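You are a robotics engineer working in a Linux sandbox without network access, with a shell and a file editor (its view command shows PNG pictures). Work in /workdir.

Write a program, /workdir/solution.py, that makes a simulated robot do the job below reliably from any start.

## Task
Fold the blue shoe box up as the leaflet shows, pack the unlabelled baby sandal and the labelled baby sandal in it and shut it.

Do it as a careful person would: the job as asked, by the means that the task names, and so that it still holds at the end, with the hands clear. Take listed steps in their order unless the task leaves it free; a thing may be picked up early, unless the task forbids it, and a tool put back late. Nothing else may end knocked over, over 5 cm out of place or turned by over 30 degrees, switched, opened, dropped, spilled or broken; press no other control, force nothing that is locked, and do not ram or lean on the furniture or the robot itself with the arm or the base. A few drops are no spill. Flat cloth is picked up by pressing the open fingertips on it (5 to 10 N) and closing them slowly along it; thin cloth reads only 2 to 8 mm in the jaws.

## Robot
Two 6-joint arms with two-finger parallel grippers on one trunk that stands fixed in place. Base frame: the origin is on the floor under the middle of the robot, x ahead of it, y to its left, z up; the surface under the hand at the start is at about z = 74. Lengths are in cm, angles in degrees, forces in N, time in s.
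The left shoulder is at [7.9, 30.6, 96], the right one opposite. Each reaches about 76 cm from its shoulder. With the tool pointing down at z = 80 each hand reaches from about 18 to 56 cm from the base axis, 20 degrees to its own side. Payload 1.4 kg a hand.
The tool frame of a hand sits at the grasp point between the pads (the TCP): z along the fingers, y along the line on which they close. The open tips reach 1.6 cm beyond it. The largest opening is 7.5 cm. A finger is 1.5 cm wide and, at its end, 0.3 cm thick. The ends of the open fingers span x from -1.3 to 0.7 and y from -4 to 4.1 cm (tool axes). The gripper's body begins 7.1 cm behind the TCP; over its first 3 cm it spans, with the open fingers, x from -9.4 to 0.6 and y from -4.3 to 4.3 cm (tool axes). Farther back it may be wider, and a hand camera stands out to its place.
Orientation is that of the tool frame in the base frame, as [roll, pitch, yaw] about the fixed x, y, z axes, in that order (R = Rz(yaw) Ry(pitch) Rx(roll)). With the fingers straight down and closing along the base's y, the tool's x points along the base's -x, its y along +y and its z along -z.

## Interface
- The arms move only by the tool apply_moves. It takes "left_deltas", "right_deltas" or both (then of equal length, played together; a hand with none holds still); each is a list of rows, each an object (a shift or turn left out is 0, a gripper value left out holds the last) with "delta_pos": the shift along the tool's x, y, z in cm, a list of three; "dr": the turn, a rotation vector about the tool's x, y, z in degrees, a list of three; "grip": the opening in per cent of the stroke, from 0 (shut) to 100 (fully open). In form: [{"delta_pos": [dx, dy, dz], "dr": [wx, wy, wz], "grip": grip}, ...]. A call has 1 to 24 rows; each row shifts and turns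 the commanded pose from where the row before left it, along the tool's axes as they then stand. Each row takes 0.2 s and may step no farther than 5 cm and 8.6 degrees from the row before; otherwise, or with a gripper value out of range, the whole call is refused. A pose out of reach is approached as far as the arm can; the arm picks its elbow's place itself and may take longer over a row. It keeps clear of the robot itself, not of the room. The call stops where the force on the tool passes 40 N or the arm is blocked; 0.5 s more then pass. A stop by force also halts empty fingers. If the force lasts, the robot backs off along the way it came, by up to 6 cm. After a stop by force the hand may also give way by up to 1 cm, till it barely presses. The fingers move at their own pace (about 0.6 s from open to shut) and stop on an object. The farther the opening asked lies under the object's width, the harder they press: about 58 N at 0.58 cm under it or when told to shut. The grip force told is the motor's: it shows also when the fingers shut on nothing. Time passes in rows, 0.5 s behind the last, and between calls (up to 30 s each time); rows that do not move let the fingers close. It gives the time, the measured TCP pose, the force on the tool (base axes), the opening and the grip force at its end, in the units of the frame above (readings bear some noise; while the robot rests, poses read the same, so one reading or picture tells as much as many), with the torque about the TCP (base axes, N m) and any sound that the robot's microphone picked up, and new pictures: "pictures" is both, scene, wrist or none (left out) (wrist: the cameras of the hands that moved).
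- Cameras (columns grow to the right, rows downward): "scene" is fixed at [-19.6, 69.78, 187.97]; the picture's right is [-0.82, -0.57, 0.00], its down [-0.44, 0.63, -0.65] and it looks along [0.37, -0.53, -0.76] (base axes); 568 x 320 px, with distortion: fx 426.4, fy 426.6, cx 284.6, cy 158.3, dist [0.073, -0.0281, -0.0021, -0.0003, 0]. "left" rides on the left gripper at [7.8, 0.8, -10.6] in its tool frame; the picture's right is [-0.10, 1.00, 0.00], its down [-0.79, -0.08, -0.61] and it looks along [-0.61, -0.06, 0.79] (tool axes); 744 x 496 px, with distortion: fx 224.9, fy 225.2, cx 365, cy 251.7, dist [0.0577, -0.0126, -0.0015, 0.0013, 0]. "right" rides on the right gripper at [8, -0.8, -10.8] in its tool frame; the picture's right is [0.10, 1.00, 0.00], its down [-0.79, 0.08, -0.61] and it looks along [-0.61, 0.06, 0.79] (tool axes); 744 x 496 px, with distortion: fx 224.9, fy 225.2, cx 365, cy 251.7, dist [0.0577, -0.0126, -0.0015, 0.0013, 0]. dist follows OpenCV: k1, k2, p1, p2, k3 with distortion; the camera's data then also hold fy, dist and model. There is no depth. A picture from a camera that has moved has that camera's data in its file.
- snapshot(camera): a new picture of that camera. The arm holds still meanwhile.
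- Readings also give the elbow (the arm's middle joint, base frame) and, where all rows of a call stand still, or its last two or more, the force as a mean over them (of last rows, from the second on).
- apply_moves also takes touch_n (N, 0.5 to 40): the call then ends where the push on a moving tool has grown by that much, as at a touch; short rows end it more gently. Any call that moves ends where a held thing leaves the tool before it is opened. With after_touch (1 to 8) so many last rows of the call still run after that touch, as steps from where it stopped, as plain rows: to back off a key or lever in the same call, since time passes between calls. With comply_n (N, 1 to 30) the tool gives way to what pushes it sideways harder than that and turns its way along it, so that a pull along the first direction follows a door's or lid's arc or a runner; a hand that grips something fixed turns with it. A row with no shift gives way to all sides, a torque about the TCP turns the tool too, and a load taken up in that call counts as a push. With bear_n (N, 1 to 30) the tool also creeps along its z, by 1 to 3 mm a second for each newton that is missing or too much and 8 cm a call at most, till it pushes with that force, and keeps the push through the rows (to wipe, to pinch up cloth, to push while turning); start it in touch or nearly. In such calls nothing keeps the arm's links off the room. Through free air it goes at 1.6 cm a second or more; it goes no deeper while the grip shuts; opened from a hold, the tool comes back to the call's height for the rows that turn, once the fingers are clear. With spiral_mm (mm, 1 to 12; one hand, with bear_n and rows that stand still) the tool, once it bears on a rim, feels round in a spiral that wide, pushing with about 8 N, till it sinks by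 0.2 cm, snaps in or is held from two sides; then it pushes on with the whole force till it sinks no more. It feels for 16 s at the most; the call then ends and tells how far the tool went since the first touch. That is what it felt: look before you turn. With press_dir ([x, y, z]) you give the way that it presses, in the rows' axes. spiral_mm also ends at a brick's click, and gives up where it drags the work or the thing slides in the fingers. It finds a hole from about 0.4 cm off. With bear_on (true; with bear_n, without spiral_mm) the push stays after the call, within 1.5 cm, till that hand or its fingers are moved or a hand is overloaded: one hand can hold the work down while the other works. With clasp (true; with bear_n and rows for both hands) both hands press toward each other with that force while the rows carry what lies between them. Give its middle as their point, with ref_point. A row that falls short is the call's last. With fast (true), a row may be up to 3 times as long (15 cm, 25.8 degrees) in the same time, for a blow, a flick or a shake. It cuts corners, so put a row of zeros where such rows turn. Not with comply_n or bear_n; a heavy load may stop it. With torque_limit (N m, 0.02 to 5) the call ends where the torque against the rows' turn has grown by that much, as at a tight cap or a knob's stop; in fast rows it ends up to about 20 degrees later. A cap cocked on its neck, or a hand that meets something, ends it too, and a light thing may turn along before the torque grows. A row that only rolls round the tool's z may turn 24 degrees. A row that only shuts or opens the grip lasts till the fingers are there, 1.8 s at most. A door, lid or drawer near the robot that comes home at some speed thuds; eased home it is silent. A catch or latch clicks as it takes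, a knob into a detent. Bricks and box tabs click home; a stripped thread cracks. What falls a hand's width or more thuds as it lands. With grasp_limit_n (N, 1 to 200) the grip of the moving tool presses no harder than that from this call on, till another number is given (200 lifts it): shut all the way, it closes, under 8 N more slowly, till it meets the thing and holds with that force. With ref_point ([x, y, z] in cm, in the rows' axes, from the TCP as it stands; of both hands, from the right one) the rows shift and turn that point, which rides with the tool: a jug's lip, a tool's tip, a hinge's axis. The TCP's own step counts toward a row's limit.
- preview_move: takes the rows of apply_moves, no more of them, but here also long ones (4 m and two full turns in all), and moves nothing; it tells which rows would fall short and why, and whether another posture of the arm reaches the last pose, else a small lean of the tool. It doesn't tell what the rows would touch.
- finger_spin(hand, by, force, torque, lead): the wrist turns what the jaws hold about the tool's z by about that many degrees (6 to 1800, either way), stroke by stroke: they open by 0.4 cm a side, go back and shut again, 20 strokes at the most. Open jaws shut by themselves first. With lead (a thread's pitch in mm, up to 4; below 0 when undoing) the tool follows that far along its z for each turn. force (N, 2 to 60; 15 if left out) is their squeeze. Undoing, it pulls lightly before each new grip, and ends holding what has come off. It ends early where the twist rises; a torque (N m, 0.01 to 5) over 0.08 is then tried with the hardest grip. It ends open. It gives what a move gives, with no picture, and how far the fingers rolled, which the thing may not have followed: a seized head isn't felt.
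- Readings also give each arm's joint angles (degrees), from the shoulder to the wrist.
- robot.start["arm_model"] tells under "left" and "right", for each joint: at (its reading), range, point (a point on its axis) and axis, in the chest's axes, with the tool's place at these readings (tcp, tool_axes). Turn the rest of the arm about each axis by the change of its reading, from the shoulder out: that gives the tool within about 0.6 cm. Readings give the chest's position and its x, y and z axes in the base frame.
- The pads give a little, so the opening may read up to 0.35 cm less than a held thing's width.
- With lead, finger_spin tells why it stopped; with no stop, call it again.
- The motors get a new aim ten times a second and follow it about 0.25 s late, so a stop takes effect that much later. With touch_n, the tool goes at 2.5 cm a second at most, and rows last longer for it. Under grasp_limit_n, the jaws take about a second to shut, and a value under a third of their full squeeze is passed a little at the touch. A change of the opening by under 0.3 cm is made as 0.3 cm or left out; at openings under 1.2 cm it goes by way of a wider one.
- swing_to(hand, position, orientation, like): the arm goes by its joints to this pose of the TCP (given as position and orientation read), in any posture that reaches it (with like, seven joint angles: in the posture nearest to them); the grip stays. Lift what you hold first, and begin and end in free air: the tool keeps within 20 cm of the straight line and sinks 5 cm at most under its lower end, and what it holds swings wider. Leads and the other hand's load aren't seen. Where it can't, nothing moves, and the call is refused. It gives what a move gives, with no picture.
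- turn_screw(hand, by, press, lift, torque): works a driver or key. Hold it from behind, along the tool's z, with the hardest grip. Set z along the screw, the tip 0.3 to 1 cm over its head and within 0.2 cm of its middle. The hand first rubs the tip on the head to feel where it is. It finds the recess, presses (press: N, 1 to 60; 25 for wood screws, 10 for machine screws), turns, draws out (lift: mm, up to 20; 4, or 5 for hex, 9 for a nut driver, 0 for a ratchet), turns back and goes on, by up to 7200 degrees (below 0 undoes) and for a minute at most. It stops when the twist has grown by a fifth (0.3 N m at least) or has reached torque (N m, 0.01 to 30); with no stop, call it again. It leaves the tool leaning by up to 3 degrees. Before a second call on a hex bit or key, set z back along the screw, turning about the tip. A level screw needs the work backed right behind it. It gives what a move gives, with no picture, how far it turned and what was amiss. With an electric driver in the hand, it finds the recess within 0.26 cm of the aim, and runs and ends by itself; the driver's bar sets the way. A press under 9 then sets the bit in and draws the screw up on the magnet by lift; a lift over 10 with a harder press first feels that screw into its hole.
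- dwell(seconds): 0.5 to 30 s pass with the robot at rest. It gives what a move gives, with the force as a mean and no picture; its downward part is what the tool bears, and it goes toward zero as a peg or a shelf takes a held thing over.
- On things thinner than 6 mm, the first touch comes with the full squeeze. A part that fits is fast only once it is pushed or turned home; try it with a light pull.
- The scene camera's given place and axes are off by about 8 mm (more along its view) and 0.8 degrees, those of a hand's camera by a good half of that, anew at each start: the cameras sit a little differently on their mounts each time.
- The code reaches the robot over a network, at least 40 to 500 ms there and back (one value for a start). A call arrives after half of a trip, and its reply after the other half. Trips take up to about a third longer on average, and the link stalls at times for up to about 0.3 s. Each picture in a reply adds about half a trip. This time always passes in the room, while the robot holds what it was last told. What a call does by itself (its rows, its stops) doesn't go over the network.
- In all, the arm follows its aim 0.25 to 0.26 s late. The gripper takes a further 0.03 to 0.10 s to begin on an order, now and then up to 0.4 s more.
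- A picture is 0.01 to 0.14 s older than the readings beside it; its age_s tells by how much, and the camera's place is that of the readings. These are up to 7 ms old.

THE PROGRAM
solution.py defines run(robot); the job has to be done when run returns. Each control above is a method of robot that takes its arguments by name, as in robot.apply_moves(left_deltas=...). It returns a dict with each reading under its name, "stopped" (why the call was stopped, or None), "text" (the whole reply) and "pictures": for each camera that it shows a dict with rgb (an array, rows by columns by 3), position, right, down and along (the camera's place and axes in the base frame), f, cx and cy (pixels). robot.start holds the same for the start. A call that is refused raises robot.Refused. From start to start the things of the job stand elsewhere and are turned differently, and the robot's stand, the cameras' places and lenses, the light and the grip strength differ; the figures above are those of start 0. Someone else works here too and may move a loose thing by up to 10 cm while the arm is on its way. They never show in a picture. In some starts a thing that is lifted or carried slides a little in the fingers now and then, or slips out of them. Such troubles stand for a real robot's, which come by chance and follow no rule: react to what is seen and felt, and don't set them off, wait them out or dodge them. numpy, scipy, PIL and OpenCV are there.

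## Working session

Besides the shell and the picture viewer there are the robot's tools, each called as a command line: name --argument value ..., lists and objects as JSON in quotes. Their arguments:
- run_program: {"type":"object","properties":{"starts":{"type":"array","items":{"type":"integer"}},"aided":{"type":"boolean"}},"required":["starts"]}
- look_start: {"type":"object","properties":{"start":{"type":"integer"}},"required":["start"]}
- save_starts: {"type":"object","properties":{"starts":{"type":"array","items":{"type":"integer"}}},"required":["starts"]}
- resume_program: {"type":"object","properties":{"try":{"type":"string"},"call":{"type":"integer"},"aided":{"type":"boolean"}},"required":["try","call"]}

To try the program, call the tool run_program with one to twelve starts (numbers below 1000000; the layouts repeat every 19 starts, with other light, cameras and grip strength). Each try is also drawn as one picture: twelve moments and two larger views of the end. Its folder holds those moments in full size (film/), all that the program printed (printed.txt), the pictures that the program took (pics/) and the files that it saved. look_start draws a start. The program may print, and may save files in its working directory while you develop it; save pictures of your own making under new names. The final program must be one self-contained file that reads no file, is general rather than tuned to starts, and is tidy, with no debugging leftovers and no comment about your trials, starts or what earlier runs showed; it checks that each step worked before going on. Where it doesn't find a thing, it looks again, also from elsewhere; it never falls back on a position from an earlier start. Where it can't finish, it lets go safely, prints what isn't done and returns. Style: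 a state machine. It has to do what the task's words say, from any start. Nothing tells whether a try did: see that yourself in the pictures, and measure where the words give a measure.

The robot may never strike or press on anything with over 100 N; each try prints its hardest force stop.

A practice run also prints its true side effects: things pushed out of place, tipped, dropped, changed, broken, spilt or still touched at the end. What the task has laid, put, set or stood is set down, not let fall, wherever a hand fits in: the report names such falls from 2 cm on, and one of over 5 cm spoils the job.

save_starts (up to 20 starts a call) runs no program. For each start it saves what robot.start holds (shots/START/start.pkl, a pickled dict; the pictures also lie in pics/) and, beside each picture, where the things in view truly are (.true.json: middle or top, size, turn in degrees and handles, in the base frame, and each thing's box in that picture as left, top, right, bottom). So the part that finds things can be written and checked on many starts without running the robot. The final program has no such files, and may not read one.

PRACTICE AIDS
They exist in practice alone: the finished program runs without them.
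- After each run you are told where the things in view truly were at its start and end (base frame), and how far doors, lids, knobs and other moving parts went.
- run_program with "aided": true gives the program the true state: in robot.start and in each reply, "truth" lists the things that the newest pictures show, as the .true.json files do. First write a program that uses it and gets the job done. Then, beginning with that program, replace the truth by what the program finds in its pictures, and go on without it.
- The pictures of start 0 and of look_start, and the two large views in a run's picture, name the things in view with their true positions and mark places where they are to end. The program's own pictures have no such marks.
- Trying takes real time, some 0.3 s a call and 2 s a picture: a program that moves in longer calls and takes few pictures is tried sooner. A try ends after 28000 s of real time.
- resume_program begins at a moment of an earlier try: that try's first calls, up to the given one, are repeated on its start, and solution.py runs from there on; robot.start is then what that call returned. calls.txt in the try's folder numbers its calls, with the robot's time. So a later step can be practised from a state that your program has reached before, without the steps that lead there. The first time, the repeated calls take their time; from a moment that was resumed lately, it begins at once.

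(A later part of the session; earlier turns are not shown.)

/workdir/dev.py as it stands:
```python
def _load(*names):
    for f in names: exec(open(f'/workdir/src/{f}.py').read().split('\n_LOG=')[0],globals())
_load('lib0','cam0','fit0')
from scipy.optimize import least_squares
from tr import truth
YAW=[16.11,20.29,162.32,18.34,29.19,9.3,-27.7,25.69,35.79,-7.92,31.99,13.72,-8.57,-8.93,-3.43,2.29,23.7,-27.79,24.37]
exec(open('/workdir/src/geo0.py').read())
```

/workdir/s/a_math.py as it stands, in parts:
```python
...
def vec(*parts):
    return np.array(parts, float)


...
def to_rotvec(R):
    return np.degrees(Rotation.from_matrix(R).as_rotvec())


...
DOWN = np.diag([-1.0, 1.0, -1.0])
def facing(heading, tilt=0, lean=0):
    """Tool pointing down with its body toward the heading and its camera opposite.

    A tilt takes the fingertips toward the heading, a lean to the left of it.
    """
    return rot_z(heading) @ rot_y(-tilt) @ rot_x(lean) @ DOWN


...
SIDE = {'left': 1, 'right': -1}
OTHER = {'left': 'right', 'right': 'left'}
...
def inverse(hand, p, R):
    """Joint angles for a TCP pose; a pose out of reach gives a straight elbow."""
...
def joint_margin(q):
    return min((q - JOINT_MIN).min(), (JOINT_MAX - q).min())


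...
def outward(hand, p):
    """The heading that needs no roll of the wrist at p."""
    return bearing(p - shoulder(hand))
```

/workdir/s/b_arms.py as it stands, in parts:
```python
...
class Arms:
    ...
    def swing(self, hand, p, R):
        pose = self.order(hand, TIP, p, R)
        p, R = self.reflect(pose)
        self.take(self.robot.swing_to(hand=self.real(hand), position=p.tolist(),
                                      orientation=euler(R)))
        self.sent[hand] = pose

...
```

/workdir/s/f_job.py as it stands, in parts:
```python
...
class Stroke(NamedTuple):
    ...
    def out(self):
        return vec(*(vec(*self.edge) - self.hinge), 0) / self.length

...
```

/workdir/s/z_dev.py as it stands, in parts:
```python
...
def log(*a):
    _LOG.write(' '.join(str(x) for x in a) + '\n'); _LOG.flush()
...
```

```bash
cd /workdir && cat s/c_model.py s/d_fit.py dry.py mk.py lg.sh
```

```text
# ---------------------------------------------------------------- cameras

class Camera:
    def __init__(self, p, R, lens, size):
        self.p, self.R, self.lens, self.size = p, R, lens, size

    @classmethod
    def of(cls, shot):
        lens = vec(shot['f'], shot['fy'], shot['cx'], shot['cy'], *shot['dist'])
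        R = np.column_stack([shot['right'], shot['down'], shot['along']])
        return cls(vec(*shot['position']), R, lens, shot['rgb'].shape[1::-1])

    def mirrored(self):
        lens = self.lens.copy()
        lens[2], lens[7] = self.size[0] - 1 - lens[2], -lens[7]
        return Camera(FLIP @ self.p, FLIP @ self.R * vec(-1, 1, 1), lens, self.size)

    def moved(self, change):
        return Camera(self.p + change[:3], from_rotvec(change[3:6]) @ self.R, self.lens, self.size)

    def on(self, p, R):
        """This camera, carried by a frame with the pose p, R."""
        return Camera(p + R @ self.p, R @ self.R, self.lens, self.size)

    def within(self, p, R):
        """This camera, expressed in a frame with the pose p, R."""
        return self.on(-R.T @ p, R.T)

    def project(self, points):
        fx, fy, cx, cy, k1, k2, p1, p2, k3 = self.lens
        local = (points - self.p) @ self.R
        x, y = np.moveaxis(local[..., :2] / np.maximum(local[..., 2:], 1e-3), -1, 0)
        r2 = np.minimum(x * x + y * y, 4.5)
        gain = 1 + r2 * (k1 + r2 * (k2 + r2 * k3))
        return np.stack([(x * gain + 2 * p1 * x * y + p2 * (r2 + 2 * x * x)) * fx + cx,
                         (y * gain + 2 * p2 * x * y + p1 * (r2 + 2 * y * y)) * fy + cy], -1)

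    def rays(self, pixels):
        fx, fy, cx, cy = self.lens[:4]
        matrix = np.array([[fx, 0, cx], [0, fy, cy], [0, 0, 1]])
        flat = cv2.undistortPointsIter(np.asarray(pixels, float).reshape(-1, 1, 2), matrix,
                                       self.lens[4:], None, None, (3, 30, 1e-7)).reshape(-1, 2)
        return np.column_stack([flat, np.ones(len(flat))]) @ self.R.T


# ---------------------------------------------------------------- the box

CARD = 0.17


def both_halves(*corners):
    return list(corners) + [(-x, y) for x, y in corners[::-1]]


def make_panels():
    """Name: (parent, outward direction, corners) on the flat blank; the hinge is at corner 0."""
    panels = {
        'base': (None, None, both_halves((8.62, -9.05), (8.62, 9.06))),
        'front wall': ('base', (0, -1), both_halves((8.6, -9.05), (8.6, -15.7))),
        'wall top': ('front wall', (0, -1), both_halves((8.35, -15.7), (8.35, -16.3))),
        'inner wall': ('wall top', (0, -1), both_halves((8.35, -16.3), (8.0, -22.8))),
        'back wall': ('base', (0, 1), both_halves((8.6, 9.06), (8.6, 15.72))),
        'lid': ('back wall', (0, 1), both_halves((8.23, 15.72), (8.23, 32.98))),
        'flap': ('lid', (0, 1), both_halves((7.9, 32.98), (6.7, 38.9)))}
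    side = [(8.62, -8.73), (15.3, -8.73), (15.3, 8.73), (8.62, 8.73)]
    ear = [(8.9, 8.76), (15.2, 8.76), (15.2, 12.95), (14.35, 14.76), (8.9, 14.76)]
    wing = [(8.23, 16.15), (9.4, 16.45), (10.6, 17.3), (11.8, 18.6), (13.0, 20.4), (14.2, 22.7),
            (14.2, 30.2), (8.23, 32.6)]
    for name, sx in (('near', -1), ('far', 1)):
        panels[name + ' side'] = ('base', (sx, 0), [(sx * x, y) for x, y in side])
        panels[name + ' wing'] = ('lid', (sx, 0), [(sx * x, y) for x, y in wing])
        for end, sy in (('front', -1), ('back', 1)):
            panels['%s %s ear' % (name, end)] = (name + ' side', (0, sy),
                                                 [(sx * x, sy * y) for x, y in ear])
    return panels


class Panel:
    def __init__(self, parent, out, corners):
        self.parent = parent
        self.corners = np.column_stack([corners, np.zeros(len(corners))])
        self.hinge = self.corners[0]
        self.out = vec(*out, 0) if parent else None
        self.axis = np.cross(self.out, UP) if parent else None
        sides = np.roll(self.corners, -1, 0) - self.corners
        lengths = np.linalg.norm(sides, axis=1)
        normals = np.cross(sides / lengths[:, None], UP)
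        self.normals = normals * np.sign(normals[0] @ (self.hinge - self.corners.mean(0)))
        self.limits = (self.normals * self.corners).sum(1)
        marks = [(corner + side * part, normal)
                 for corner, side, normal, length in zip(self.corners, sides, self.normals, lengths)
                 if length > 1.1 for part in sweep(0.4, length - 0.4, 0.6) / length]
        self.rim, self.rim_normals = map(np.array, zip(*marks))

    def distances(self, frame, origin, rays):
        """How many ray lengths from the origin each ray meets this panel, if at all."""
        p, R = frame
        origin, rays = R.T @ (origin - p), rays @ R
        far = -origin[2] / (rays[:, 2] + 1e-12)
        inside = ((origin + rays * far[:, None]) @ self.normals.T <= self.limits).all(1)
        return np.where(inside & (far > 0), far, np.inf)


PANELS = {name: Panel(*spec) for name, spec in make_panels().items()}
HINGES = list(PANELS)[1:]


def panel_frames(angles):
    """The pose of each panel in the box frame."""
    frames = {'base': (UP * CARD / 2, np.eye(3))}
    for name in HINGES:
        panel = PANELS[name]
        p, R = frames[panel.parent]
        turn = from_rotvec(panel.axis * angles[name])
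        frames[name] = p + R @ (panel.hinge - turn @ panel.hinge), R @ turn
    return frames


def carries(hinge, name):
    return name is not None and (name == hinge or carries(hinge, PANELS[name].parent))


class Box:
    """Where the box stands and how far each hinge is folded."""

    def __init__(self, x, y, yaw, table):
        self.origin, self.yaw = vec(x, y, table), yaw
        self.angles = dict.fromkeys(HINGES, 0.0)

    @property
    def axes(self):
        return rot_z(self.yaw)

    def at(self, *place):
        return self.origin + self.axes @ np.ravel(place)

    def local(self, p):
        return self.axes.T @ (p - self.origin)

    def on_panel(self, name, x, y, angles=None):
        """Where a point of the flat blank is now, and the axes of its panel."""
        p, R = panel_frames({**self.angles, **(angles or {})})[name]
        return self.at(p + R @ vec(x, y, 0)), self.axes @ R


# ---------------------------------------------------------------- seeing the box

def colour_levels(rgb):
    """How much bluer than red each pixel is, plainly and relative to its brightness."""
    red, blue = rgb[..., 0].astype(np.float32), rgb[..., 2].astype(np.float32)
    return blue - red, (blue - red) / (blue + red + 12)


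def sample(image, pixels):
    pixels = pixels.astype(np.float32)
    return cv2.remap(image, pixels[..., 0], pixels[..., 1], cv2.INTER_LINEAR,
                     borderMode=cv2.BORDER_CONSTANT, borderValue=np.nan)


def nearest_card(frames, origin, rays):
    return np.min([PANELS[name].distances(frame, origin, rays)
                   for name, frame in frames.items()], 0)


def rim_points(camera, name, frame):
    """A panel's rim as the camera sees it, with the way across the rim at each point."""
    (p, R), panel = frame, PANELS[name]
    points, outs = p + panel.rim @ R.T, panel.rim_normals @ R.T
    across = np.cross(points - camera.p, np.cross(outs, R[:, 2]))
    across *= (np.sign((across * outs).sum(1)) / (np.linalg.norm(across, axis=1) + 1e-9))[:, None]
    return points + np.outer(np.sign(across @ R[:, 2]), R[:, 2]) * CARD / 2, across


def image_normals(camera, points, across):
    along = camera.project(points + 0.01 * np.cross(across, points - camera.p) / 20)
    pixels = camera.project(points)
    normals = (along - pixels)[:, ::-1] * vec(1, -1)
    normals /= np.linalg.norm(normals, axis=1, keepdims=True) + 1e-12
    sense = np.sign(((camera.project(points + 0.01 * across) - pixels) * normals).sum(1))
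    return pixels, normals * sense[:, None]


def silhouette(camera, frames):
    """The rim points that have no card behind them, their way out and their panels."""
    rims = [rim_points(camera, name, frame) for name, frame in frames.items()]
    points, across = (np.vstack(part) for part in zip(*rims))
    owners = np.repeat(list(frames), [len(rim[0]) for rim in rims])
    rays = points - camera.p
    beside = rays + across * 0.02 * np.linalg.norm(rays, axis=1, keepdims=True)
    free = np.isinf(nearest_card(frames, camera.p, beside)) & (rays @ camera.R[:, 2] > 3)
    return points[free], across[free], owners[free]


def find_edges(levels, pixels, normals, reach):
    """How far along each normal the blue ends on the table, and whether it does."""
    steps, gap = np.arange(-reach - 4, reach + 4.01, 0.5), 6
    plain, ratio = (sample(level, pixels[:, None] + steps[:, None] * normals[:, None])
                    for level in levels)
    crossing = (ratio[:, :-2 * gap] > 0.25) & (ratio[:, 2 * gap:] < -0.15)
    drop = np.nan_to_num(plain[:, gap - 2:-gap - 2] - plain[:, gap + 2:2 - gap]) * crossing
    drop *= np.exp(-0.5 * (steps[gap:-gap] / (0.8 * reach)) ** 2)
    best, rows = drop.argmax(1), np.arange(len(drop))
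    window = plain[rows[:, None], best[:, None] + np.arange(2 * gap + 1)]
    share = np.clip((window - window[:, -1:]) / (window[:, :1] - window[:, -1:] + 1e-6), 0, 1)
    offsets = steps[best] + 0.5 * (share.sum(1) - 0.5)
    return offsets, (drop[rows, best] > 8) & np.isfinite(offsets)


class Fit:
    """Camera pose and hinge angles that lay the box's silhouette on a picture.

    The camera is in the box frame; `spread` is the covariance of its shift and turn.
    """

    def __init__(self, rgb, camera, angles, spread, slack, reaches):
        levels = colour_levels(rgb)
        prior = np.diag([0] * 6 + [slack.get(name, 0.3) ** -2 for name in HINGES])
        prior[:6, :6] = np.linalg.inv(spread)
        self.change, self.count, self.error = np.zeros(len(prior)), 0, np.inf
        for reach in (*reaches, None):
            self.camera = camera.moved(self.change)
            self.angles = {name: angles[name] + more for name, more in zip(HINGES, self.change[6:])}
            if reach:
                self.refine(levels, prior, reach)

    def refine(self, levels, prior, reach):
        camera, frames = self.camera, panel_frames(self.angles)
        points, across, owners = silhouette(camera, frames)
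        pixels, normals = image_normals(camera, points, across)
        offsets, found = find_edges(levels, pixels, normals, reach)
        self.count = found.sum()
        if self.count < 10:
            return
        points, pixels, normals = points[found], pixels[found], normals[found]
        offsets, owners = offsets[found], owners[found]
        slope = np.column_stack([((camera.project(points + 1e-3 * e) - pixels) * normals).sum(1)
                                 for e in np.eye(3)]) / 1e-3
        columns = [-slope, -np.radians(np.cross(points - camera.p, slope))]
        for name in HINGES:
            (p, R), panel = frames[name], PANELS[name]
            motion = np.radians(np.cross(R @ panel.axis, points - p - R @ panel.hinge))
            columns.append((motion * slope).sum(1)
                           * np.isin(owners, [n for n in PANELS if carries(name, n)]))
        jacobian, scale, step = np.column_stack(columns), max(reach / 5, 0.6), 0 * self.change
        for _ in range(4):
            misses = jacobian @ step - offsets
            weights = 1 / (scale ** 2 + misses ** 2)
            self.sureness = jacobian.T @ (jacobian * weights[:, None]) + prior
            step = step - np.linalg.solve(self.sureness, jacobian.T @ (weights * misses)
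                                          + prior @ (self.change + step))
        self.change = self.change + step
        self.error = np.sqrt(np.minimum((jacobian @ step - offsets) ** 2, 4).mean())


# ---------------------------------------------------------------- calibrating the arms

OPEN_TIPS = np.array([[0.7, 3.9, 1.45], [0.7, -3.9, 1.45]])


def find_fingertip(bright, guess):
    """The pixel of a dark fingertip's point near the guess, or None."""
    x0, y0 = int(guess[0]) - 24, int(guess[1]) - 24
    patch = cv2.GaussianBlur(bright[y0:y0 + 48, x0:x0 + 48].astype(np.float32), (0, 0), 0.6)
    patch = cv2.resize(patch, None, fx=4, fy=4, interpolation=cv2.INTER_CUBIC)
    dark = np.percentile(patch[-24:], 12)
    behind = cv2.dilate(cv2.medianBlur(np.clip(patch, 0, 255).astype(np.uint8), 9),
                        np.ones((25, 25)))
    mask = patch < dark + np.maximum(0.5 * (behind - dark), 14)
    count, labels, stats, _ = cv2.connectedComponentsWithStats(mask.astype(np.uint8))
    rising = [k for k in range(1, count) if stats[k, 1] + stats[k, 3] == 192 and stats[k, 4] > 500]
    if not rising:
        return None
    finger = max(rising, key=lambda k: stats[k, 4])
    top = stats[finger, 1]
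    columns = np.nonzero(labels[top + 4:top + 24] == finger)[1]
    if not (8 < top < 160 and 200 < len(columns) < 900):
        return None
    return vec(x0 + (columns.mean() + 0.5) / 4 - 0.5, y0 + top / 4 - 0.5)


class Calibration:
    """Finds joint offsets, camera mounts and the table's height from views of the flat blank."""

    LIKELY = vec(1.2, 3, 3, 3.5, 2, 3.5, 0.45, 0.45, 0.45, 0.45, 0.45, 0.45)
    VIEW_NOISE = np.diag(vec(0.15, 0.15, 0.12, 0.25, 0.25, 0.17) ** 2)

    def __init__(self, arms):
        self.errors = {hand: np.zeros(12) for hand in SIDE}
        self.mounts, self.brightest, self.views, self.places, self.table = {}, {}, [], [], 74.0
        for hand in SIDE:
            rgb, camera = arms.seen(arms.robot.start['pictures'][arms.real(hand)])
            start = arms.reflect(read_pose(arms.robot.start, arms.real(hand)))
            self.mounts[hand], self.brightest[hand] = camera.within(*start), rgb.max(2)

    def camera(self, hand, joints, errors=None):
        errors = self.errors[hand] if errors is None else errors
        return self.mounts[hand].moved(errors[6:]).on(*forward(hand, joints + errors[:6]))

    def add_view(self, hand, joints, rgb):
        """Takes in a view of the blank at its latest place, made with open jaws."""
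        x, y, yaw = self.places[-1]
        camera = self.camera(hand, joints).within(vec(x, y, self.table), rot_z(yaw))
        fit = Fit(rgb, camera, dict.fromkeys(HINGES, 0), np.diag(vec(3, 3, 3, 8, 8, 8) ** 2), {},
                  (40, 30, 20, 14, 8, 5, 3, 3))
        self.brightest[hand] = np.maximum(self.brightest[hand], rgb.max(2))
        good = fit.count > 70 and fit.error < 0.9
        if good:
            spread = 4 * np.linalg.inv(fit.sureness)[:6, :6] + self.VIEW_NOISE
            self.views.append((hand, joints, len(self.places) - 1, fit.camera,
                               np.linalg.inv(np.linalg.cholesky(spread))))
        return good

    def solve(self):
        tips = {hand: [find_fingertip(self.brightest[hand], pixel)
                       for pixel in self.mounts[hand].project(OPEN_TIPS)] for hand in SIDE}

        def unpack(values):
            return dict(zip(SIDE, values[:24].reshape(2, 12))), values[24], values[25:].reshape(-1, 3)

        def misses(values):
            errors, table, places = unpack(values)
            parts = [[(table - 74) / 0.3], ((places - self.places) / vec(10, 10, 30)).ravel()]
            for hand in SIDE:
                expected = self.mounts[hand].moved(errors[hand][6:]).project(OPEN_TIPS)
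                parts += [errors[hand] / self.LIKELY]
                parts += [(a - b) / 0.4 for a, b in zip(expected, tips[hand]) if b is not None]
            for hand, joints, index, seen, weight in self.views:
                x, y, yaw = places[index]
                camera = self.camera(hand, joints, errors[hand]).within(vec(x, y, table), rot_z(yaw))
                parts.append(weight @ np.r_[camera.p - seen.p, to_rotvec(camera.R @ seen.R.T)])
            return np.concatenate(parts)

        guess = np.r_[self.errors['left'], self.errors['right'], self.table, np.ravel(self.places)]
        best = least_squares(misses, guess, loss='soft_l1', f_scale=2, max_nfev=15)
        self.errors, self.table, places = unpack(best.x)
        self.places = list(places)

import sys,os,pickle,numpy as np,base64,warnings
from scipy.spatial.transform import Rotation as Rot
warnings.simplefilter('ignore')
os.makedirs('/tmp/dry',exist_ok=True); src=open('/workdir/solution.py').read(); os.chdir('/tmp/dry')
G={}; exec(compile(src,'/workdir/solution.py','exec'),G); st=int(sys.argv[1]) if len(sys.argv)>1 else 15
LIM=float(sys.argv[2]) if len(sys.argv)>2 else 1.5
sys.path.insert(0,'/workdir'); from tr import truth
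import dev as D
SEQ={}
def dry_angle(j,n):
    k=SEQ[n]=SEQ.get(n,-1)+1
    seq=[0,12,78] if "side" in n or "wing" in n else [0,78]
    return seq[min(k,len(seq)-1)]
G['DRY']=dry_angle
A=G['Arms']; order=A.order
def noforce(s,hand,point,p,R,force=None):
    order(s,hand,point,p,R,force)
    return order(s,hand,point,p,R,force*np.array([1,1,0]) if os.environ.get('SLIP') and force is not None else None)
A.order=noforce
def where():
    f=sys._getframe(); o=[]
    while f:
        if f.f_code.co_filename.endswith('solution.py') and isinstance(f.f_locals.get('self'),G['Job']): o.append(f.f_code.co_name+':'+str(f.f_lineno)+(' '+str(f.f_locals['name']) if 'name' in f.f_locals and not o else ''))
        f=f.f_back
    return ' < '.join(o[:3])
class Mock:
    class Refused(Exception): pass
    def __init__(s):
        s.start=pickle.load(open(f'/workdir/shots/{st}/start.pkl','rb')); s.start['truth']=list(truth(st).values()); s.t=0; s.n=0
        s.P={h:(np.array(s.start[h+'_position']),D.rpy(s.start[h+'_orientation'])) for h in ('left','right')}; s.w={'left':7.5,'right':7.5}
        if G.get('STATE'):
            d=pickle.loads(base64.b64decode(G['STATE'])); s.P=dict(d['arms']['sent']); s.start['truth']=list(d['things'].values()); s.start=s.reply()
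    def reply(s):
        r=dict(s.start); s.t+=.6; s.n+=1; r['time']=round(s.t,1)
        for h,(p,R) in s.P.items():
            r[h+'_position']=list(p); r[h+'_orientation']=list(Rot.from_matrix(R).as_euler('xyz',degrees=True)); r[h+'_width']=s.w[h]
        return r
    def swing_to(s,hand,position,orientation): s.P[hand]=(np.array(position),D.rpy(orientation)); return s.reply()
    def snapshot(s,camera): return s.reply()
    def dwell(s,seconds): s.t+=seconds; return s.reply()
    def apply_moves(s,**k):
        worst=(9,); body=99; low=99; mq=99; a=G['JOB'].arms
        N=max(len(k.get(h+'_deltas',[])) for h in s.P); assert N<=24
        for i in range(N):
            for h in s.P:
                if h+'_deltas' not in k: continue
                r=k[h+'_deltas'][i]; p,R=s.P[h]; d=np.array(r.get('delta_pos',[0,0,0.])); w=np.array(r.get('dr',[0,0,0.]))
                assert np.linalg.norm(d)<=5 and np.linalg.norm(w)<=8.6,(d,w)
                s.P[h]=(p+R@d,R@Rot.from_rotvec(np.radians(w)).as_matrix()); s.w[h]=r.get('grip',s.w[h]/.075)*.075
                mq=min(mq,G['joint_margin'](G['inverse'](h,*s.P[h])))
            if i%2==0 or i==N-1:
                S={h:D.arm_skin(h,*(s.P[h] if a.mirrored else a.true_pose(h,s.P[h])),s.w[h]) for h in s.P}
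                worst=min(worst,D.gap(*S.values())+(i,))
                for h in S:
                    if h+'_deltas' in k:
                        X,I=S[h]; m=(I<9)&(X[:,2]<84.5)
                        if m.any(): body=min(body,X[m,0].min())
                        low=min(low,X[(I>3)|(I==1)|(I==3),2].min())
        o=[]
        if worst[0]<LIM: o.append(f'hands {float(worst[0])} {worst[1:]}')
        if body<17.3: o.append(f'body x={body:.1f}')
        if low<76: o.append(f'low z={low:.1f}')
        if mq<3: o.append(f'joint {mq:.1f}')
        if o: print(where(),'|',*o)
        s.t+=.2*N
        return s.reply()
m=Mock()
try: G['run'](m); print('dry ok',m.n,'calls',round(m.t),'s')
except Exception:
    import traceback; print(traceback.format_exc()[-900:])
import sys,base64,pickle,glob,re
# mk.py 'python body of main(j)' [run checkpoint]
body=sys.argv[1]; state='None'
if body.endswith('.py'): body=open(body).read()
else: body='def main(j):\n'+''.join('    '+l+'\n' for l in body.split('\n'))
if len(sys.argv)>2:
    run,name=sys.argv[2:4]; run=glob.glob(f'runs/{run}*')[0]; b=open(f'{run}/{name}.ck','rb').read(); state=repr(base64.b64encode(b).decode()); t=pickle.loads(b)['time']
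    print(run,[l.strip() for l in open(f'{run}/calls.txt') if abs(float(l.split()[1])-t)<0.06])
open('solution.py','w').write(''.join(open(f).read() for f in sorted(glob.glob('s/[a-z]_*.py')))+f'STATE={state}\n'+body)
#!/bin/bash
d=$(ls -dt runs/*/ | head -1); echo $d; date +%T; grep -E "${1:-.}" $d/log.txt | cut -c1-${2:-260}
```

```bash
cd /workdir && cat src/geo0.py hopt.py h2.py; ls runs | tail -5; ls runs/033*; cat runs/033*/log.txt | cut -c1-220
```

```text
from scipy.spatial import ConvexHull
def boxpts(x,y,z): return np.array([[a,b,c] for a in x for b in y for c in z],float)
def cyl(a,b,r,n=10):
    a,b=V(*a),V(*b); d=unit(b-a); u=unit(np.cross(d,[.3,.5,.8])); v=np.cross(d,u)
    return np.array([e+r*(np.cos(t)*u+np.sin(t)*v) for e in (a,b) for t in np.arange(n)*2*np.pi/n])
def finger_parts(w):
    out=[]
    for s in (1,-1):
        lower=[(.6,0,1.6),(-.7,0,1.6),(.6,.3,1.6),(-.7,.3,1.6),(.6,0,-3.2),(.6,1.7,-3.2),(-4.8,0,-3.2),(-4.8,1.7,-3.2)]
        upper=[(.6,0,-3.2),(.6,1.7,-3.2),(-4.8,0,-3.2),(-4.8,1.7,-3.2),(.6,0,-6.3),(.6,2.5,-6.3),(-9.6,0,-6.3),(-9.6,2.5,-6.3),(-9.6,0,-5.7),(-9.6,2.5,-5.7)]
        out+=[(np.array(P)+V(0,w/2,0))*V(1,s,1) for P in (lower,upper)]
    return out
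def hand_parts(h,w):
    k=SIDE[h]
    return finger_parts(w)+[boxpts((-9.6,.6),(-4.5,4.5),(-8,-6.3)),cyl((-4.4,0,-8),(-4.4,0,-19.5),3),boxpts((-9.2,-7),(-2.5,2.5),(-10,-8)),
        boxpts((-2,9),(.8*k-.4,.8*k+.4),(-12.2,-11.4)),boxpts((7,11.5),(.8*k-2.3,.8*k+2.3),(-14,-9.5))]
def arm_parts(h,p,R,w):
    q=ik(h,p,R); P=fk(h,q,True)[2]; A=rz(q[0])@ry(q[1]+q[2]+q[3]-180)
    return [X@R.T+p for X in hand_parts(h,w)]+[cyl(P[3]+A@V(3,0,0),P[3]+A@V(8.5,0,0),2.9),cyl(P[2]-A@V(0,4,0),P[2]+A@V(0,4,0),3.2),cyl(P[2],P[3]+A@V(5,0,0),2.5),cyl(P[1],P[2],3)]
def draw_parts(im,c,parts,col=(0,255,255),sc=1):
    for X in parts:
        H=ConvexHull(X)
        for i,(s,nb) in enumerate(zip(H.simplices,H.neighbors)):
            for k in range(3):
                if H.equations[i,:3]@H.equations[nb[k],:3]<.999:
                    a,b=X[s[(k+1)%3]],X[s[(k+2)%3]]; P=a+np.linspace(0,1,8)[:,None]*(b-a)
                    if ((P-c['p'])@c['R'][:,2]).min()>1: cv2.polylines(im,[np.round((project(c,P)+.5)*sc-.5).astype(np.int32)],False,col,1,cv2.LINE_AA)
from scipy.spatial import cKDTree
def skin(X,step=.7):
    H=ConvexHull(X); out=[]
    for s in H.simplices:
        a,b,c=X[s]; n=int(max(np.linalg.norm(b-a),np.linalg.norm(c-a),np.linalg.norm(c-b))/step)+1
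        out+=[a+(b-a)*i/n+(c-a)*j/n for i in range(n+1) for j in range(n+1-i)]
    out=np.array(out); return out[np.unique(np.round(out/step*1.5),axis=0,return_index=True)[1]]
_SK={}
PART=['f1lo','f1up','f2lo','f2up','plate','cyl','bump','stalk','cam','phi','q5','link','fore']
def arm_skin(h,p,R,w):
    key=(h,round(w,1))
    if key not in _SK:
        S=[skin(X) for X in hand_parts(h,w)]; _SK[key]=(np.vstack(S),np.concatenate([[i]*len(s) for i,s in enumerate(S)]))
    if 'arm' not in _SK: _SK['arm']=[skin(X,1) for X in (cyl((3,0,-7.4),(9.2,0,-7.4),3),cyl((0,-4,0),(0,4,0),3.2),cyl((0,0,0),(5,0,-7.4),2.5),cyl((0,0,0),(-24.5,0,-6),3))]
    q=ik(h,p,R); P=fk(h,q,True)[2]; A=rz(q[0])@ry(q[1]+q[2]+q[3]-180); F=rz(q[0])@ry(q[1]+q[2]-90)
    S=[X@(A if i<3 else F).T+P[2] for i,X in enumerate(_SK['arm'])]
    return np.vstack([_SK[key][0]@R.T+p]+S),np.concatenate([_SK[key][1]]+[[9+i]*len(s) for i,s in enumerate(S)])
def gap(a,b):
    d,j=cKDTree(a[0]).query(b[0],distance_upper_bound=9); i=d.argmin()
    return (round(d[i],1),PART[a[1][j[i]]],PART[b[1][i]]) if d[i]<9 else (9,'','')
# offline search for holder poses
import sys,glob,numpy as np,itertools
import dev as D
from scipy.spatial import cKDTree
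for f in sorted(glob.glob('s/[a-f]_*.py')): exec(open(f).read())
C=Box(37.5,-12.5,0,74); J=Job.__new__(Job); J.box=C
def cloud(hand,stops):
    S=[D.arm_skin(hand,p-R@pt,R,w) for p,R,pt,w in stops]; Q=np.array([inverse(hand,p-R@pt,R) for p,R,pt,w in stops])
    m=np.minimum(Q-JOINT_MIN,JOINT_MAX-Q).min(0); body=min(X[(I<9)&(X[:,2]<84.5),0].min() if ((I<9)&(X[:,2]<84.5)).any() else 99 for X,I in S)
    print('  margin',m.min().round(),'joint',m.argmin(),'body',round(body,1)); return np.vstack([X for X,I in S])
def card(states):
    out=[]
    for A in states:
        F=panel_frames({**C.angles,**A}); p0,R0=F[A['flat']] if 'flat' in A else F['base']
        for n,(p,R) in F.items():
            P=PANELS[n]; g=np.array([[x,y,0] for x in np.arange(-15.3,15.4,.6) for y in np.arange(-23,39,.6)]); g=np.vstack([g[(g@P.normals.T<=P.limits).all(1)],P.rim])
            X=(g@R.T+p-p0)@R0; out.append(X[X[:,2]>1.5]+C.origin)
    return np.vstack(out)
def look_stop(s):
    h,way,ln=J.arc(s); ab=h+way(0)*(s.length-3)+11*UP; return [(ab,within_reach(s.hand,ab,ln(0)),TIP,7.5)]
def pry_cloud(s,turn=.5,top=36):
    h,way,ln=J.arc(s); print(s)
    return cloud(s.hand,look_stop(s)+[(h+way(a)*(s.length+g),ln(3-a*turn),s.pad(),7.5) for a,g in ((0,1),(3,-6),(12,0),(12,-6),(24,0),(24,-5),(top,0),(top,-3))])
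def crease_cloud(s):
    h,way,ln=J.arc(s); L=s.length; R=ln(5); print(s)
    return cloud(s.hand,look_stop(s)+[(h+way(a)*r,R,s.pad(w),w) for a,r,w in ((0,L+1.3,7.5),(20,L-5,7.5),(45,L-1.5,7.5),(75,4.5,3),(105,4.5,3),(140,4.5,3),(66,10,3))])
def search(hand,other,cards,xs,ys,heads,tilts=(0,10,20),leans=(-20,-10,0,10,20),show=3):
    T=cKDTree(other); K=cKDTree(cards); res=[]
    for x,y,h,t,l in itertools.product(xs,ys,heads,tilts,leans):
        p=C.at(x,y,.17); R=facing(h,t,l); mq=joint_margin(inverse(hand,p-R@TIP,R)); mq=min(mq,joint_margin(inverse(hand,p+9*UP-R@TIP,R)))
        if mq<8: continue
        X,I=D.arm_skin(hand,p-R@TIP,R,0); X=X[::2]; I=I[::2]
        if X[(I<9)&(X[:,2]<84.5),0].min()<18.5: continue
        g=min(T.query(X,distance_upper_bound=5)[0].min(),5); k=min(K.query(X,distance_upper_bound=5)[0].min(),5)
        low=X[(I!=0)&(I!=2),2].min()-74
        res.append((min(g,3.5)+min(k,2.5)+min(low,2)-.02*np.hypot(t,l),x,y,h,t,l,round(g,1),round(k,1),round(mq)))
    for r in sorted(res,reverse=True)[:show]: print('     Hold',hand,r[1:6],'hand',r[6],'card',r[7],'margin',r[8])
sw=lambda n,base={}:[{**base,n:a} for a in (30,60,90,110,135)]
tl=lambda n,base={}:[{**base,n:a,'flat':n} for a in (20,40)]
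from hopt import *
LH=(-110,-90,-70,-50,-30,-10,10,30,60,90); RH=tuple(-x for x in LH)
search('left',pry_cloud(Stroke('right',(-8.62,-3),(15.3,-3),90,10),.3),card(tl('near side')),(-10.8,),(1,),LH)
for st,t in ((5,22),(7,15)):
  search('right',pry_cloud(Stroke('left',(8.62,st),(-15.3,st),-90,t),.2),card(tl('far side')),(10.8,),(st-4,),RH)
S={'near side':90,'far side':90,**{n:88 for n in HINGES if 'ear' in n.split()},'front wall':90,'wall top':90,'inner wall':90}
print('WINGS')
for hd in (-90,90): search('right',pry_cloud(Stroke('left',(-8.23,27),(14.2,27),hd,10),.3),card(tl('near wing',S)),(-10.4,),(24,),RH)
for st,t in ((24.5,22),):
  search('left',pry_cloud(Stroke('right',(8.23,st),(-14.2,st),90,t),.2),card(tl('far wing',S)),(10.4,),(st+3,),LH)
search('left',crease_cloud(Stroke('right',(-8.23,24.5),(-14.2,24.5),90,15)),card(sw('near wing',S)),(3,6),(27,31),LH)
search('right',crease_cloud(Stroke('left',(-8.23,28.5),(-14.2,28.5),-90,15)),card(sw('near wing',S)),(3,6),(17.5,20),RH)
S['near wing']=80
search('right',crease_cloud(Stroke('left',(8.23,28.5),(14.2,28.5),-90,15)),card(sw('far wing',S)),(-4,-2),(17.5,20),RH)
print('SIDES')
search('left',crease_cloud(Stroke('right',(-8.62,-4),(-15.3,-4),90,15)),card(sw('near side')),(3,6),(3,6),LH)
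search('right',crease_cloud(Stroke('left',(-8.62,4),(-15.3,4),-90,15)),card(sw('near side')),(3,6),(-3,-6),RH)
search('left',crease_cloud(Stroke('right',(8.62,-4),(15.3,-4),90,15)),card(sw('far side',{'near side':80})),(-4,-2),(4,7),LH)
029_start15
030_start15
031_start15
032_start15
033_start15
calls.txt
film
film.png
log.txt
pics
printed.txt
solution.py
view003.pkl
view004.pkl
look 3 r 57.6 (185, 0.42) off (0.2 -1.8 -0.9) box (38.2 -12.7 1.6) err (0.3 -0.3 0.6)  | dA 
!! STOP 60.6 None ['row 9 (row 9: the arm would meet the other arm; short by 1.0 cm and 2.0 degrees)']
## pushed 0.16 68.1 tip (15.0 -3.2 0.1) lag (-6.7 -0.8 -2.4) w 7.48 (37.9 -12.4 1.0 0.0) 
## pried 70.1 tip (14.8 -3.2 3.2) lag (-5.7 -0.6 -1.2) w 7.5 (37.8 -12.4 1.0 7.0) NS=7 BW=2 FS=4
## pried 72.8 tip (10.7 -3.2 13.5) lag (-5.4 -0.7 -2.0) w 7.5 (36.6 -12.5 1.0 32.0) L=4 NW=4 NS=32 BW=10 FS=10
## broken 81.8 (37.9 -12.4 1.0 0.0) L=4 NS=9
!! STOP 82.8 None ['row 1 (row 1: the arm would meet the other arm; short by 3.3 cm and 0.0 degrees)']
look 4 l 88.9 (142, 0.41) off (-0.2 0.7 0.7) box (37.5 -12.8 1.5) err (-0.4 -0.4 0.5)  | dA 
## pushed -0.05 99.1 tip (-15.1 5.6 0.2) lag (3.9 -0.5 -0.3) w 7.5 (37.9 -12.4 1.0 0.0) NS=10
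## pried 101.1 tip (-14.1 5.5 3.7) lag (3.4 -1.1 0.6) w 7.5 (37.9 -12.4 1.0 3.0) NS=29 FS=4
!! STOP 102.5 None ['row 3 (row 3: the arm would meet the other arm; short by 0.8 cm and 1.0 degrees)']
## pried 102.5 tip (-13.4 5.5 5.9) lag (0.0 0.0 0.0) w 7.5 (38.0 -12.4 1.0 9.0) NS=31 BW=3 FS=9
!! STOP 106.3 None ['row 1 (row 1: the arm would meet the other arm; short by 4.2 cm and 1.0 degrees)']
!! EXC self.robot.apply_moves(**{k: v[i:i + 24] for k, v in rows.items()},
              ~~~~~~~~~~~~~~~~~~~~~~^^^^^^^^^^^^^^^^^^^^^^^^^^^^^^^^^^^^^^^^^^^^^
                                     **options))
                                     ^^^^^^^^^^
  File "solution.py", line 991, in call
    return s.absorb(getattr(s.r, name)(**k))
           ~~~~~~~~^^^^^^^^^^^^^^^^^^^^^^^^^
  File "solution.py", line 984, in absorb
    if s.__dict__.get('stops', 0) > 3: raise RuntimeError('too many stops')
                                       ^^^^^^^^^^^^^^^^^^^^^^^^^^^^^^^^^^^^
RuntimeError: too many stops
```

```bash
cd /workdir && cat > m3.py <<'EOF'
def main(j):
    import time
    a = j.arms; rng = np.random.default_rng(1); out = []
    for h in SIDE: a.swing(h, vec(35, 35 * SIDE[h], 85), DOWN)
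    def row(A, B): return {'delta_pos': (A[1].T @ (B[0] - A[0])).tolist(), 'dr': to_rotvec(A[1].T @ B[1]).tolist()}
    t0 = time.time(); n = 0
    while n < 260 and time.time() - t0 < 400:
        P = {}
        c = vec(rng.uniform(27, 48), rng.uniform(-16, 16), 0)
        for h in SIDE:
            p = c + vec(rng.uniform(-12, 12), rng.uniform(-3, 3), rng.uniform(77, 90))
            P[h] = (p, facing(outward(h, p) + rng.uniform(-100, 100), rng.uniform(0, 22), rng.uniform(-20, 20)))
        m = list(SIDE)[n % 2]; o = OTHER[m]
        S = (P[m][0] + vec(0, 24 * SIDE[m], 0), P[m][1])
        E = (P[m][0] - vec(0, 5 * SIDE[m], 0), P[m][1])
        if min(joint_margin(inverse(o, *P[o])), joint_margin(inverse(m, *S)), joint_margin(inverse(m, *E))) < 6: continue
        n += 1
        rows = {m + '_deltas': [row(a.sent[m], S), row(S, S), row(S, E)], o + '_deltas': [row(a.sent[o], a.sent[o]), row(a.sent[o], P[o]), row(P[o], P[o])]}
        try: r = a.robot.r.preview_move(**rows)
        except Exception as e: log('ref', e); continue
        if n < 6: log(r['text'] if isinstance(r, dict) else r)
        out.append((m, S, E, P[o], r['text']))
    pickle.dump(out, open('prev.pkl', 'wb')); log(n, time.time() - t0)
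EOF
python3 mk.py m3.py
```

```text
(no output)
```

run_program --starts '[15]' --aided true

```text
start 15: the program ran to its end; ended at 71 s after 262 calls; force stops 0; side effects: none; picture: runs/034_start15/film.png
truly, at the start (base frame, cm): blue shoe box middle [36.0, -11.9, 74.1], turned 2.0 degrees; unlabelled baby sandal middle [31.0, 37.4, 76.6], turned -78.0 degrees; blue shoe box inside top [36.0, -11.7, 74.2], turned 2.0 degrees; labelled baby sandal middle [30.4, -47.1, 76.6], turned 114.0 degrees; folded child t-shirt middle [35.1, 60.8, 79.1], turned -90.0 degrees; blue shoe box lid flap middle [34.5, 23.9, 74.1], turned to 0.0 degrees (shut 90.0, open 0.0); folded child t-shirt middle [35.3, 61.5, 77.1], turned -89.0 degrees; folded child t-shirt middle [34.1, 60.9, 75.0], turned -91.0 degrees; tape dispenser middle [-7.0, -73.0, 99.6], turned -160.0 degrees; blue shoe box lid middle [35.0, 12.5, 74.1], turned to -0.0 degrees (shut 90.0, open 0.0); blue shoe box left lid wing middle [24.1, 12.4, 74.1], turned to -0.0 degrees (shut 90.0, open 0.0); blue shoe box inner wall middle [36.8, -31.4, 74.1], turned to -0.0 degrees (shut 90.0, open 0.0); blue shoe box left front ear middle [24.5, -24.1, 74.1], turned to -0.0 degrees (shut 90.0, open 0.0); blue shoe box wall top middle [36.6, -27.9, 74.1], turned to -0.0 degrees (shut 90.0, open 0.0); blue shoe box right lid wing middle [45.8, 13.3, 74.1], turned to 0.0 degrees (shut 90.0, open 0.0); blue shoe box front wall middle [36.5, -24.3, 74.1], turned to -0.0 degrees (shut 90.0, open 0.0)
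truly, at the end (base frame, cm): blue shoe box middle [36.0, -11.9, 74.1], turned 2.0 degrees; unlabelled baby sandal middle [31.0, 37.4, 76.6], turned -78.0 degrees; blue shoe box inside top [36.0, -11.7, 74.2], turned 2.0 degrees; labelled baby sandal middle [30.4, -47.1, 76.6], turned 114.0 degrees; blue shoe box inner wall middle [36.8, -31.4, 74.1], turned to -0.0 degrees (shut 90.0, open 0.0); blue shoe box wall top middle [36.6, -27.9, 74.1], turned to -0.0 degrees (shut 90.0, open 0.0); blue shoe box lid flap middle [34.5, 23.9, 74.1], turned to 0.0 degrees (shut 90.0, open 0.0); blue shoe box front wall middle [36.5, -24.3, 74.1], turned to -0.0 degrees (shut 90.0, open 0.0); blue shoe box left front ear middle [24.5, -24.1, 74.1], turned to -0.0 degrees (shut 90.0, open 0.0); blue shoe box right front ear middle [48.4, -23.1, 74.1], turned to -0.0 degrees (shut 90.0, open 0.0); blue shoe box lid middle [35.0, 12.5, 74.1], turned to -0.0 degrees (shut 90.0, open 0.0); folded child t-shirt middle [35.1, 60.8, 79.1], turned -90.0 degrees; blue shoe box right lid wing middle [45.8, 13.3, 74.1], turned to 0.0 degrees (shut 90.0, open 0.0); blue shoe box left lid wing middle [24.1, 12.4, 74.1], turned to -0.0 degrees (shut 90.0, open 0.0); blue shoe box left side middle [24.0, -12.3, 74.1], turned to -0.0 degrees (shut 90.0, open 0.0); folded child t-shirt middle [35.3, 61.5, 77.1], turned -89.0 degrees
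truly, parts that move: blue shoe box lid flap turns from 90 (shut) to 0 (open) degrees: 0 at the start, 0 to 0 on the way, 0 at the end; blue shoe box lid turns from 90 (shut) to 0 (open) degrees: -0 at the start, -0 to -0 on the way, -0 at the end; blue shoe box left lid wing turns from 90 (shut) to 0 (open) degrees: -0 at the start, -0 to -0 on the way, -0 at the end; blue shoe box inner wall turns from 90 (shut) to 0 (open) degrees: -0 at the start, -0 to -0 on the way, -0 at the end; blue shoe box left front ear turns from 90 (shut) to 0 (open) degrees: -0 at the start, -0 to -0 on the way, -0 at the end; blue shoe box wall top turns from 90 (shut) to 0 (open) degrees: -0 at the start, -0 to -0 on the way, -0 at the end; blue shoe box right lid wing turns from 90 (shut) to 0 (open) degrees: 0 at the start, 0 to 0 on the way, 0 at the end; blue shoe box front wall turns from 90 (shut) to 0 (open) degrees: -0 at the start, -0 to -0 on the way, -0 at the end
```

```bash
cd /workdir && ./lg.sh . 600 | head -40
```

```text
runs/034_start15/
02:12:18
left hand would fall short: row 3 (row 3: the arm would meet the other arm; short by 23.6 cm and 0.0 degrees; another posture of the arm reaches the last pose)
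right hand would fall short: row 3 (row 3: the arm would meet the robot's body; short by 28.9 cm and 0.0 degrees; no clear posture reaches the last pose from here; it does with the tool turned by [-14.0, 4.0, -4.0] degrees about the base axes)
left hand would fall short: row 3 (row 3: the arm would meet the other arm; short by 24.2 cm and 0.0 degrees; another posture of the arm reaches the last pose)
right hand would fall short: row 3 (row 3: the arm would meet the other arm; short by 21.6 cm and 0.0 degrees; another posture of the arm reaches the last pose)
left hand would fall short: row 3 (row 3: the arm would meet the other arm; short by 21.8 cm and 0.0 degrees; another posture of the arm reaches the last pose)
260 160.3799729347229
```

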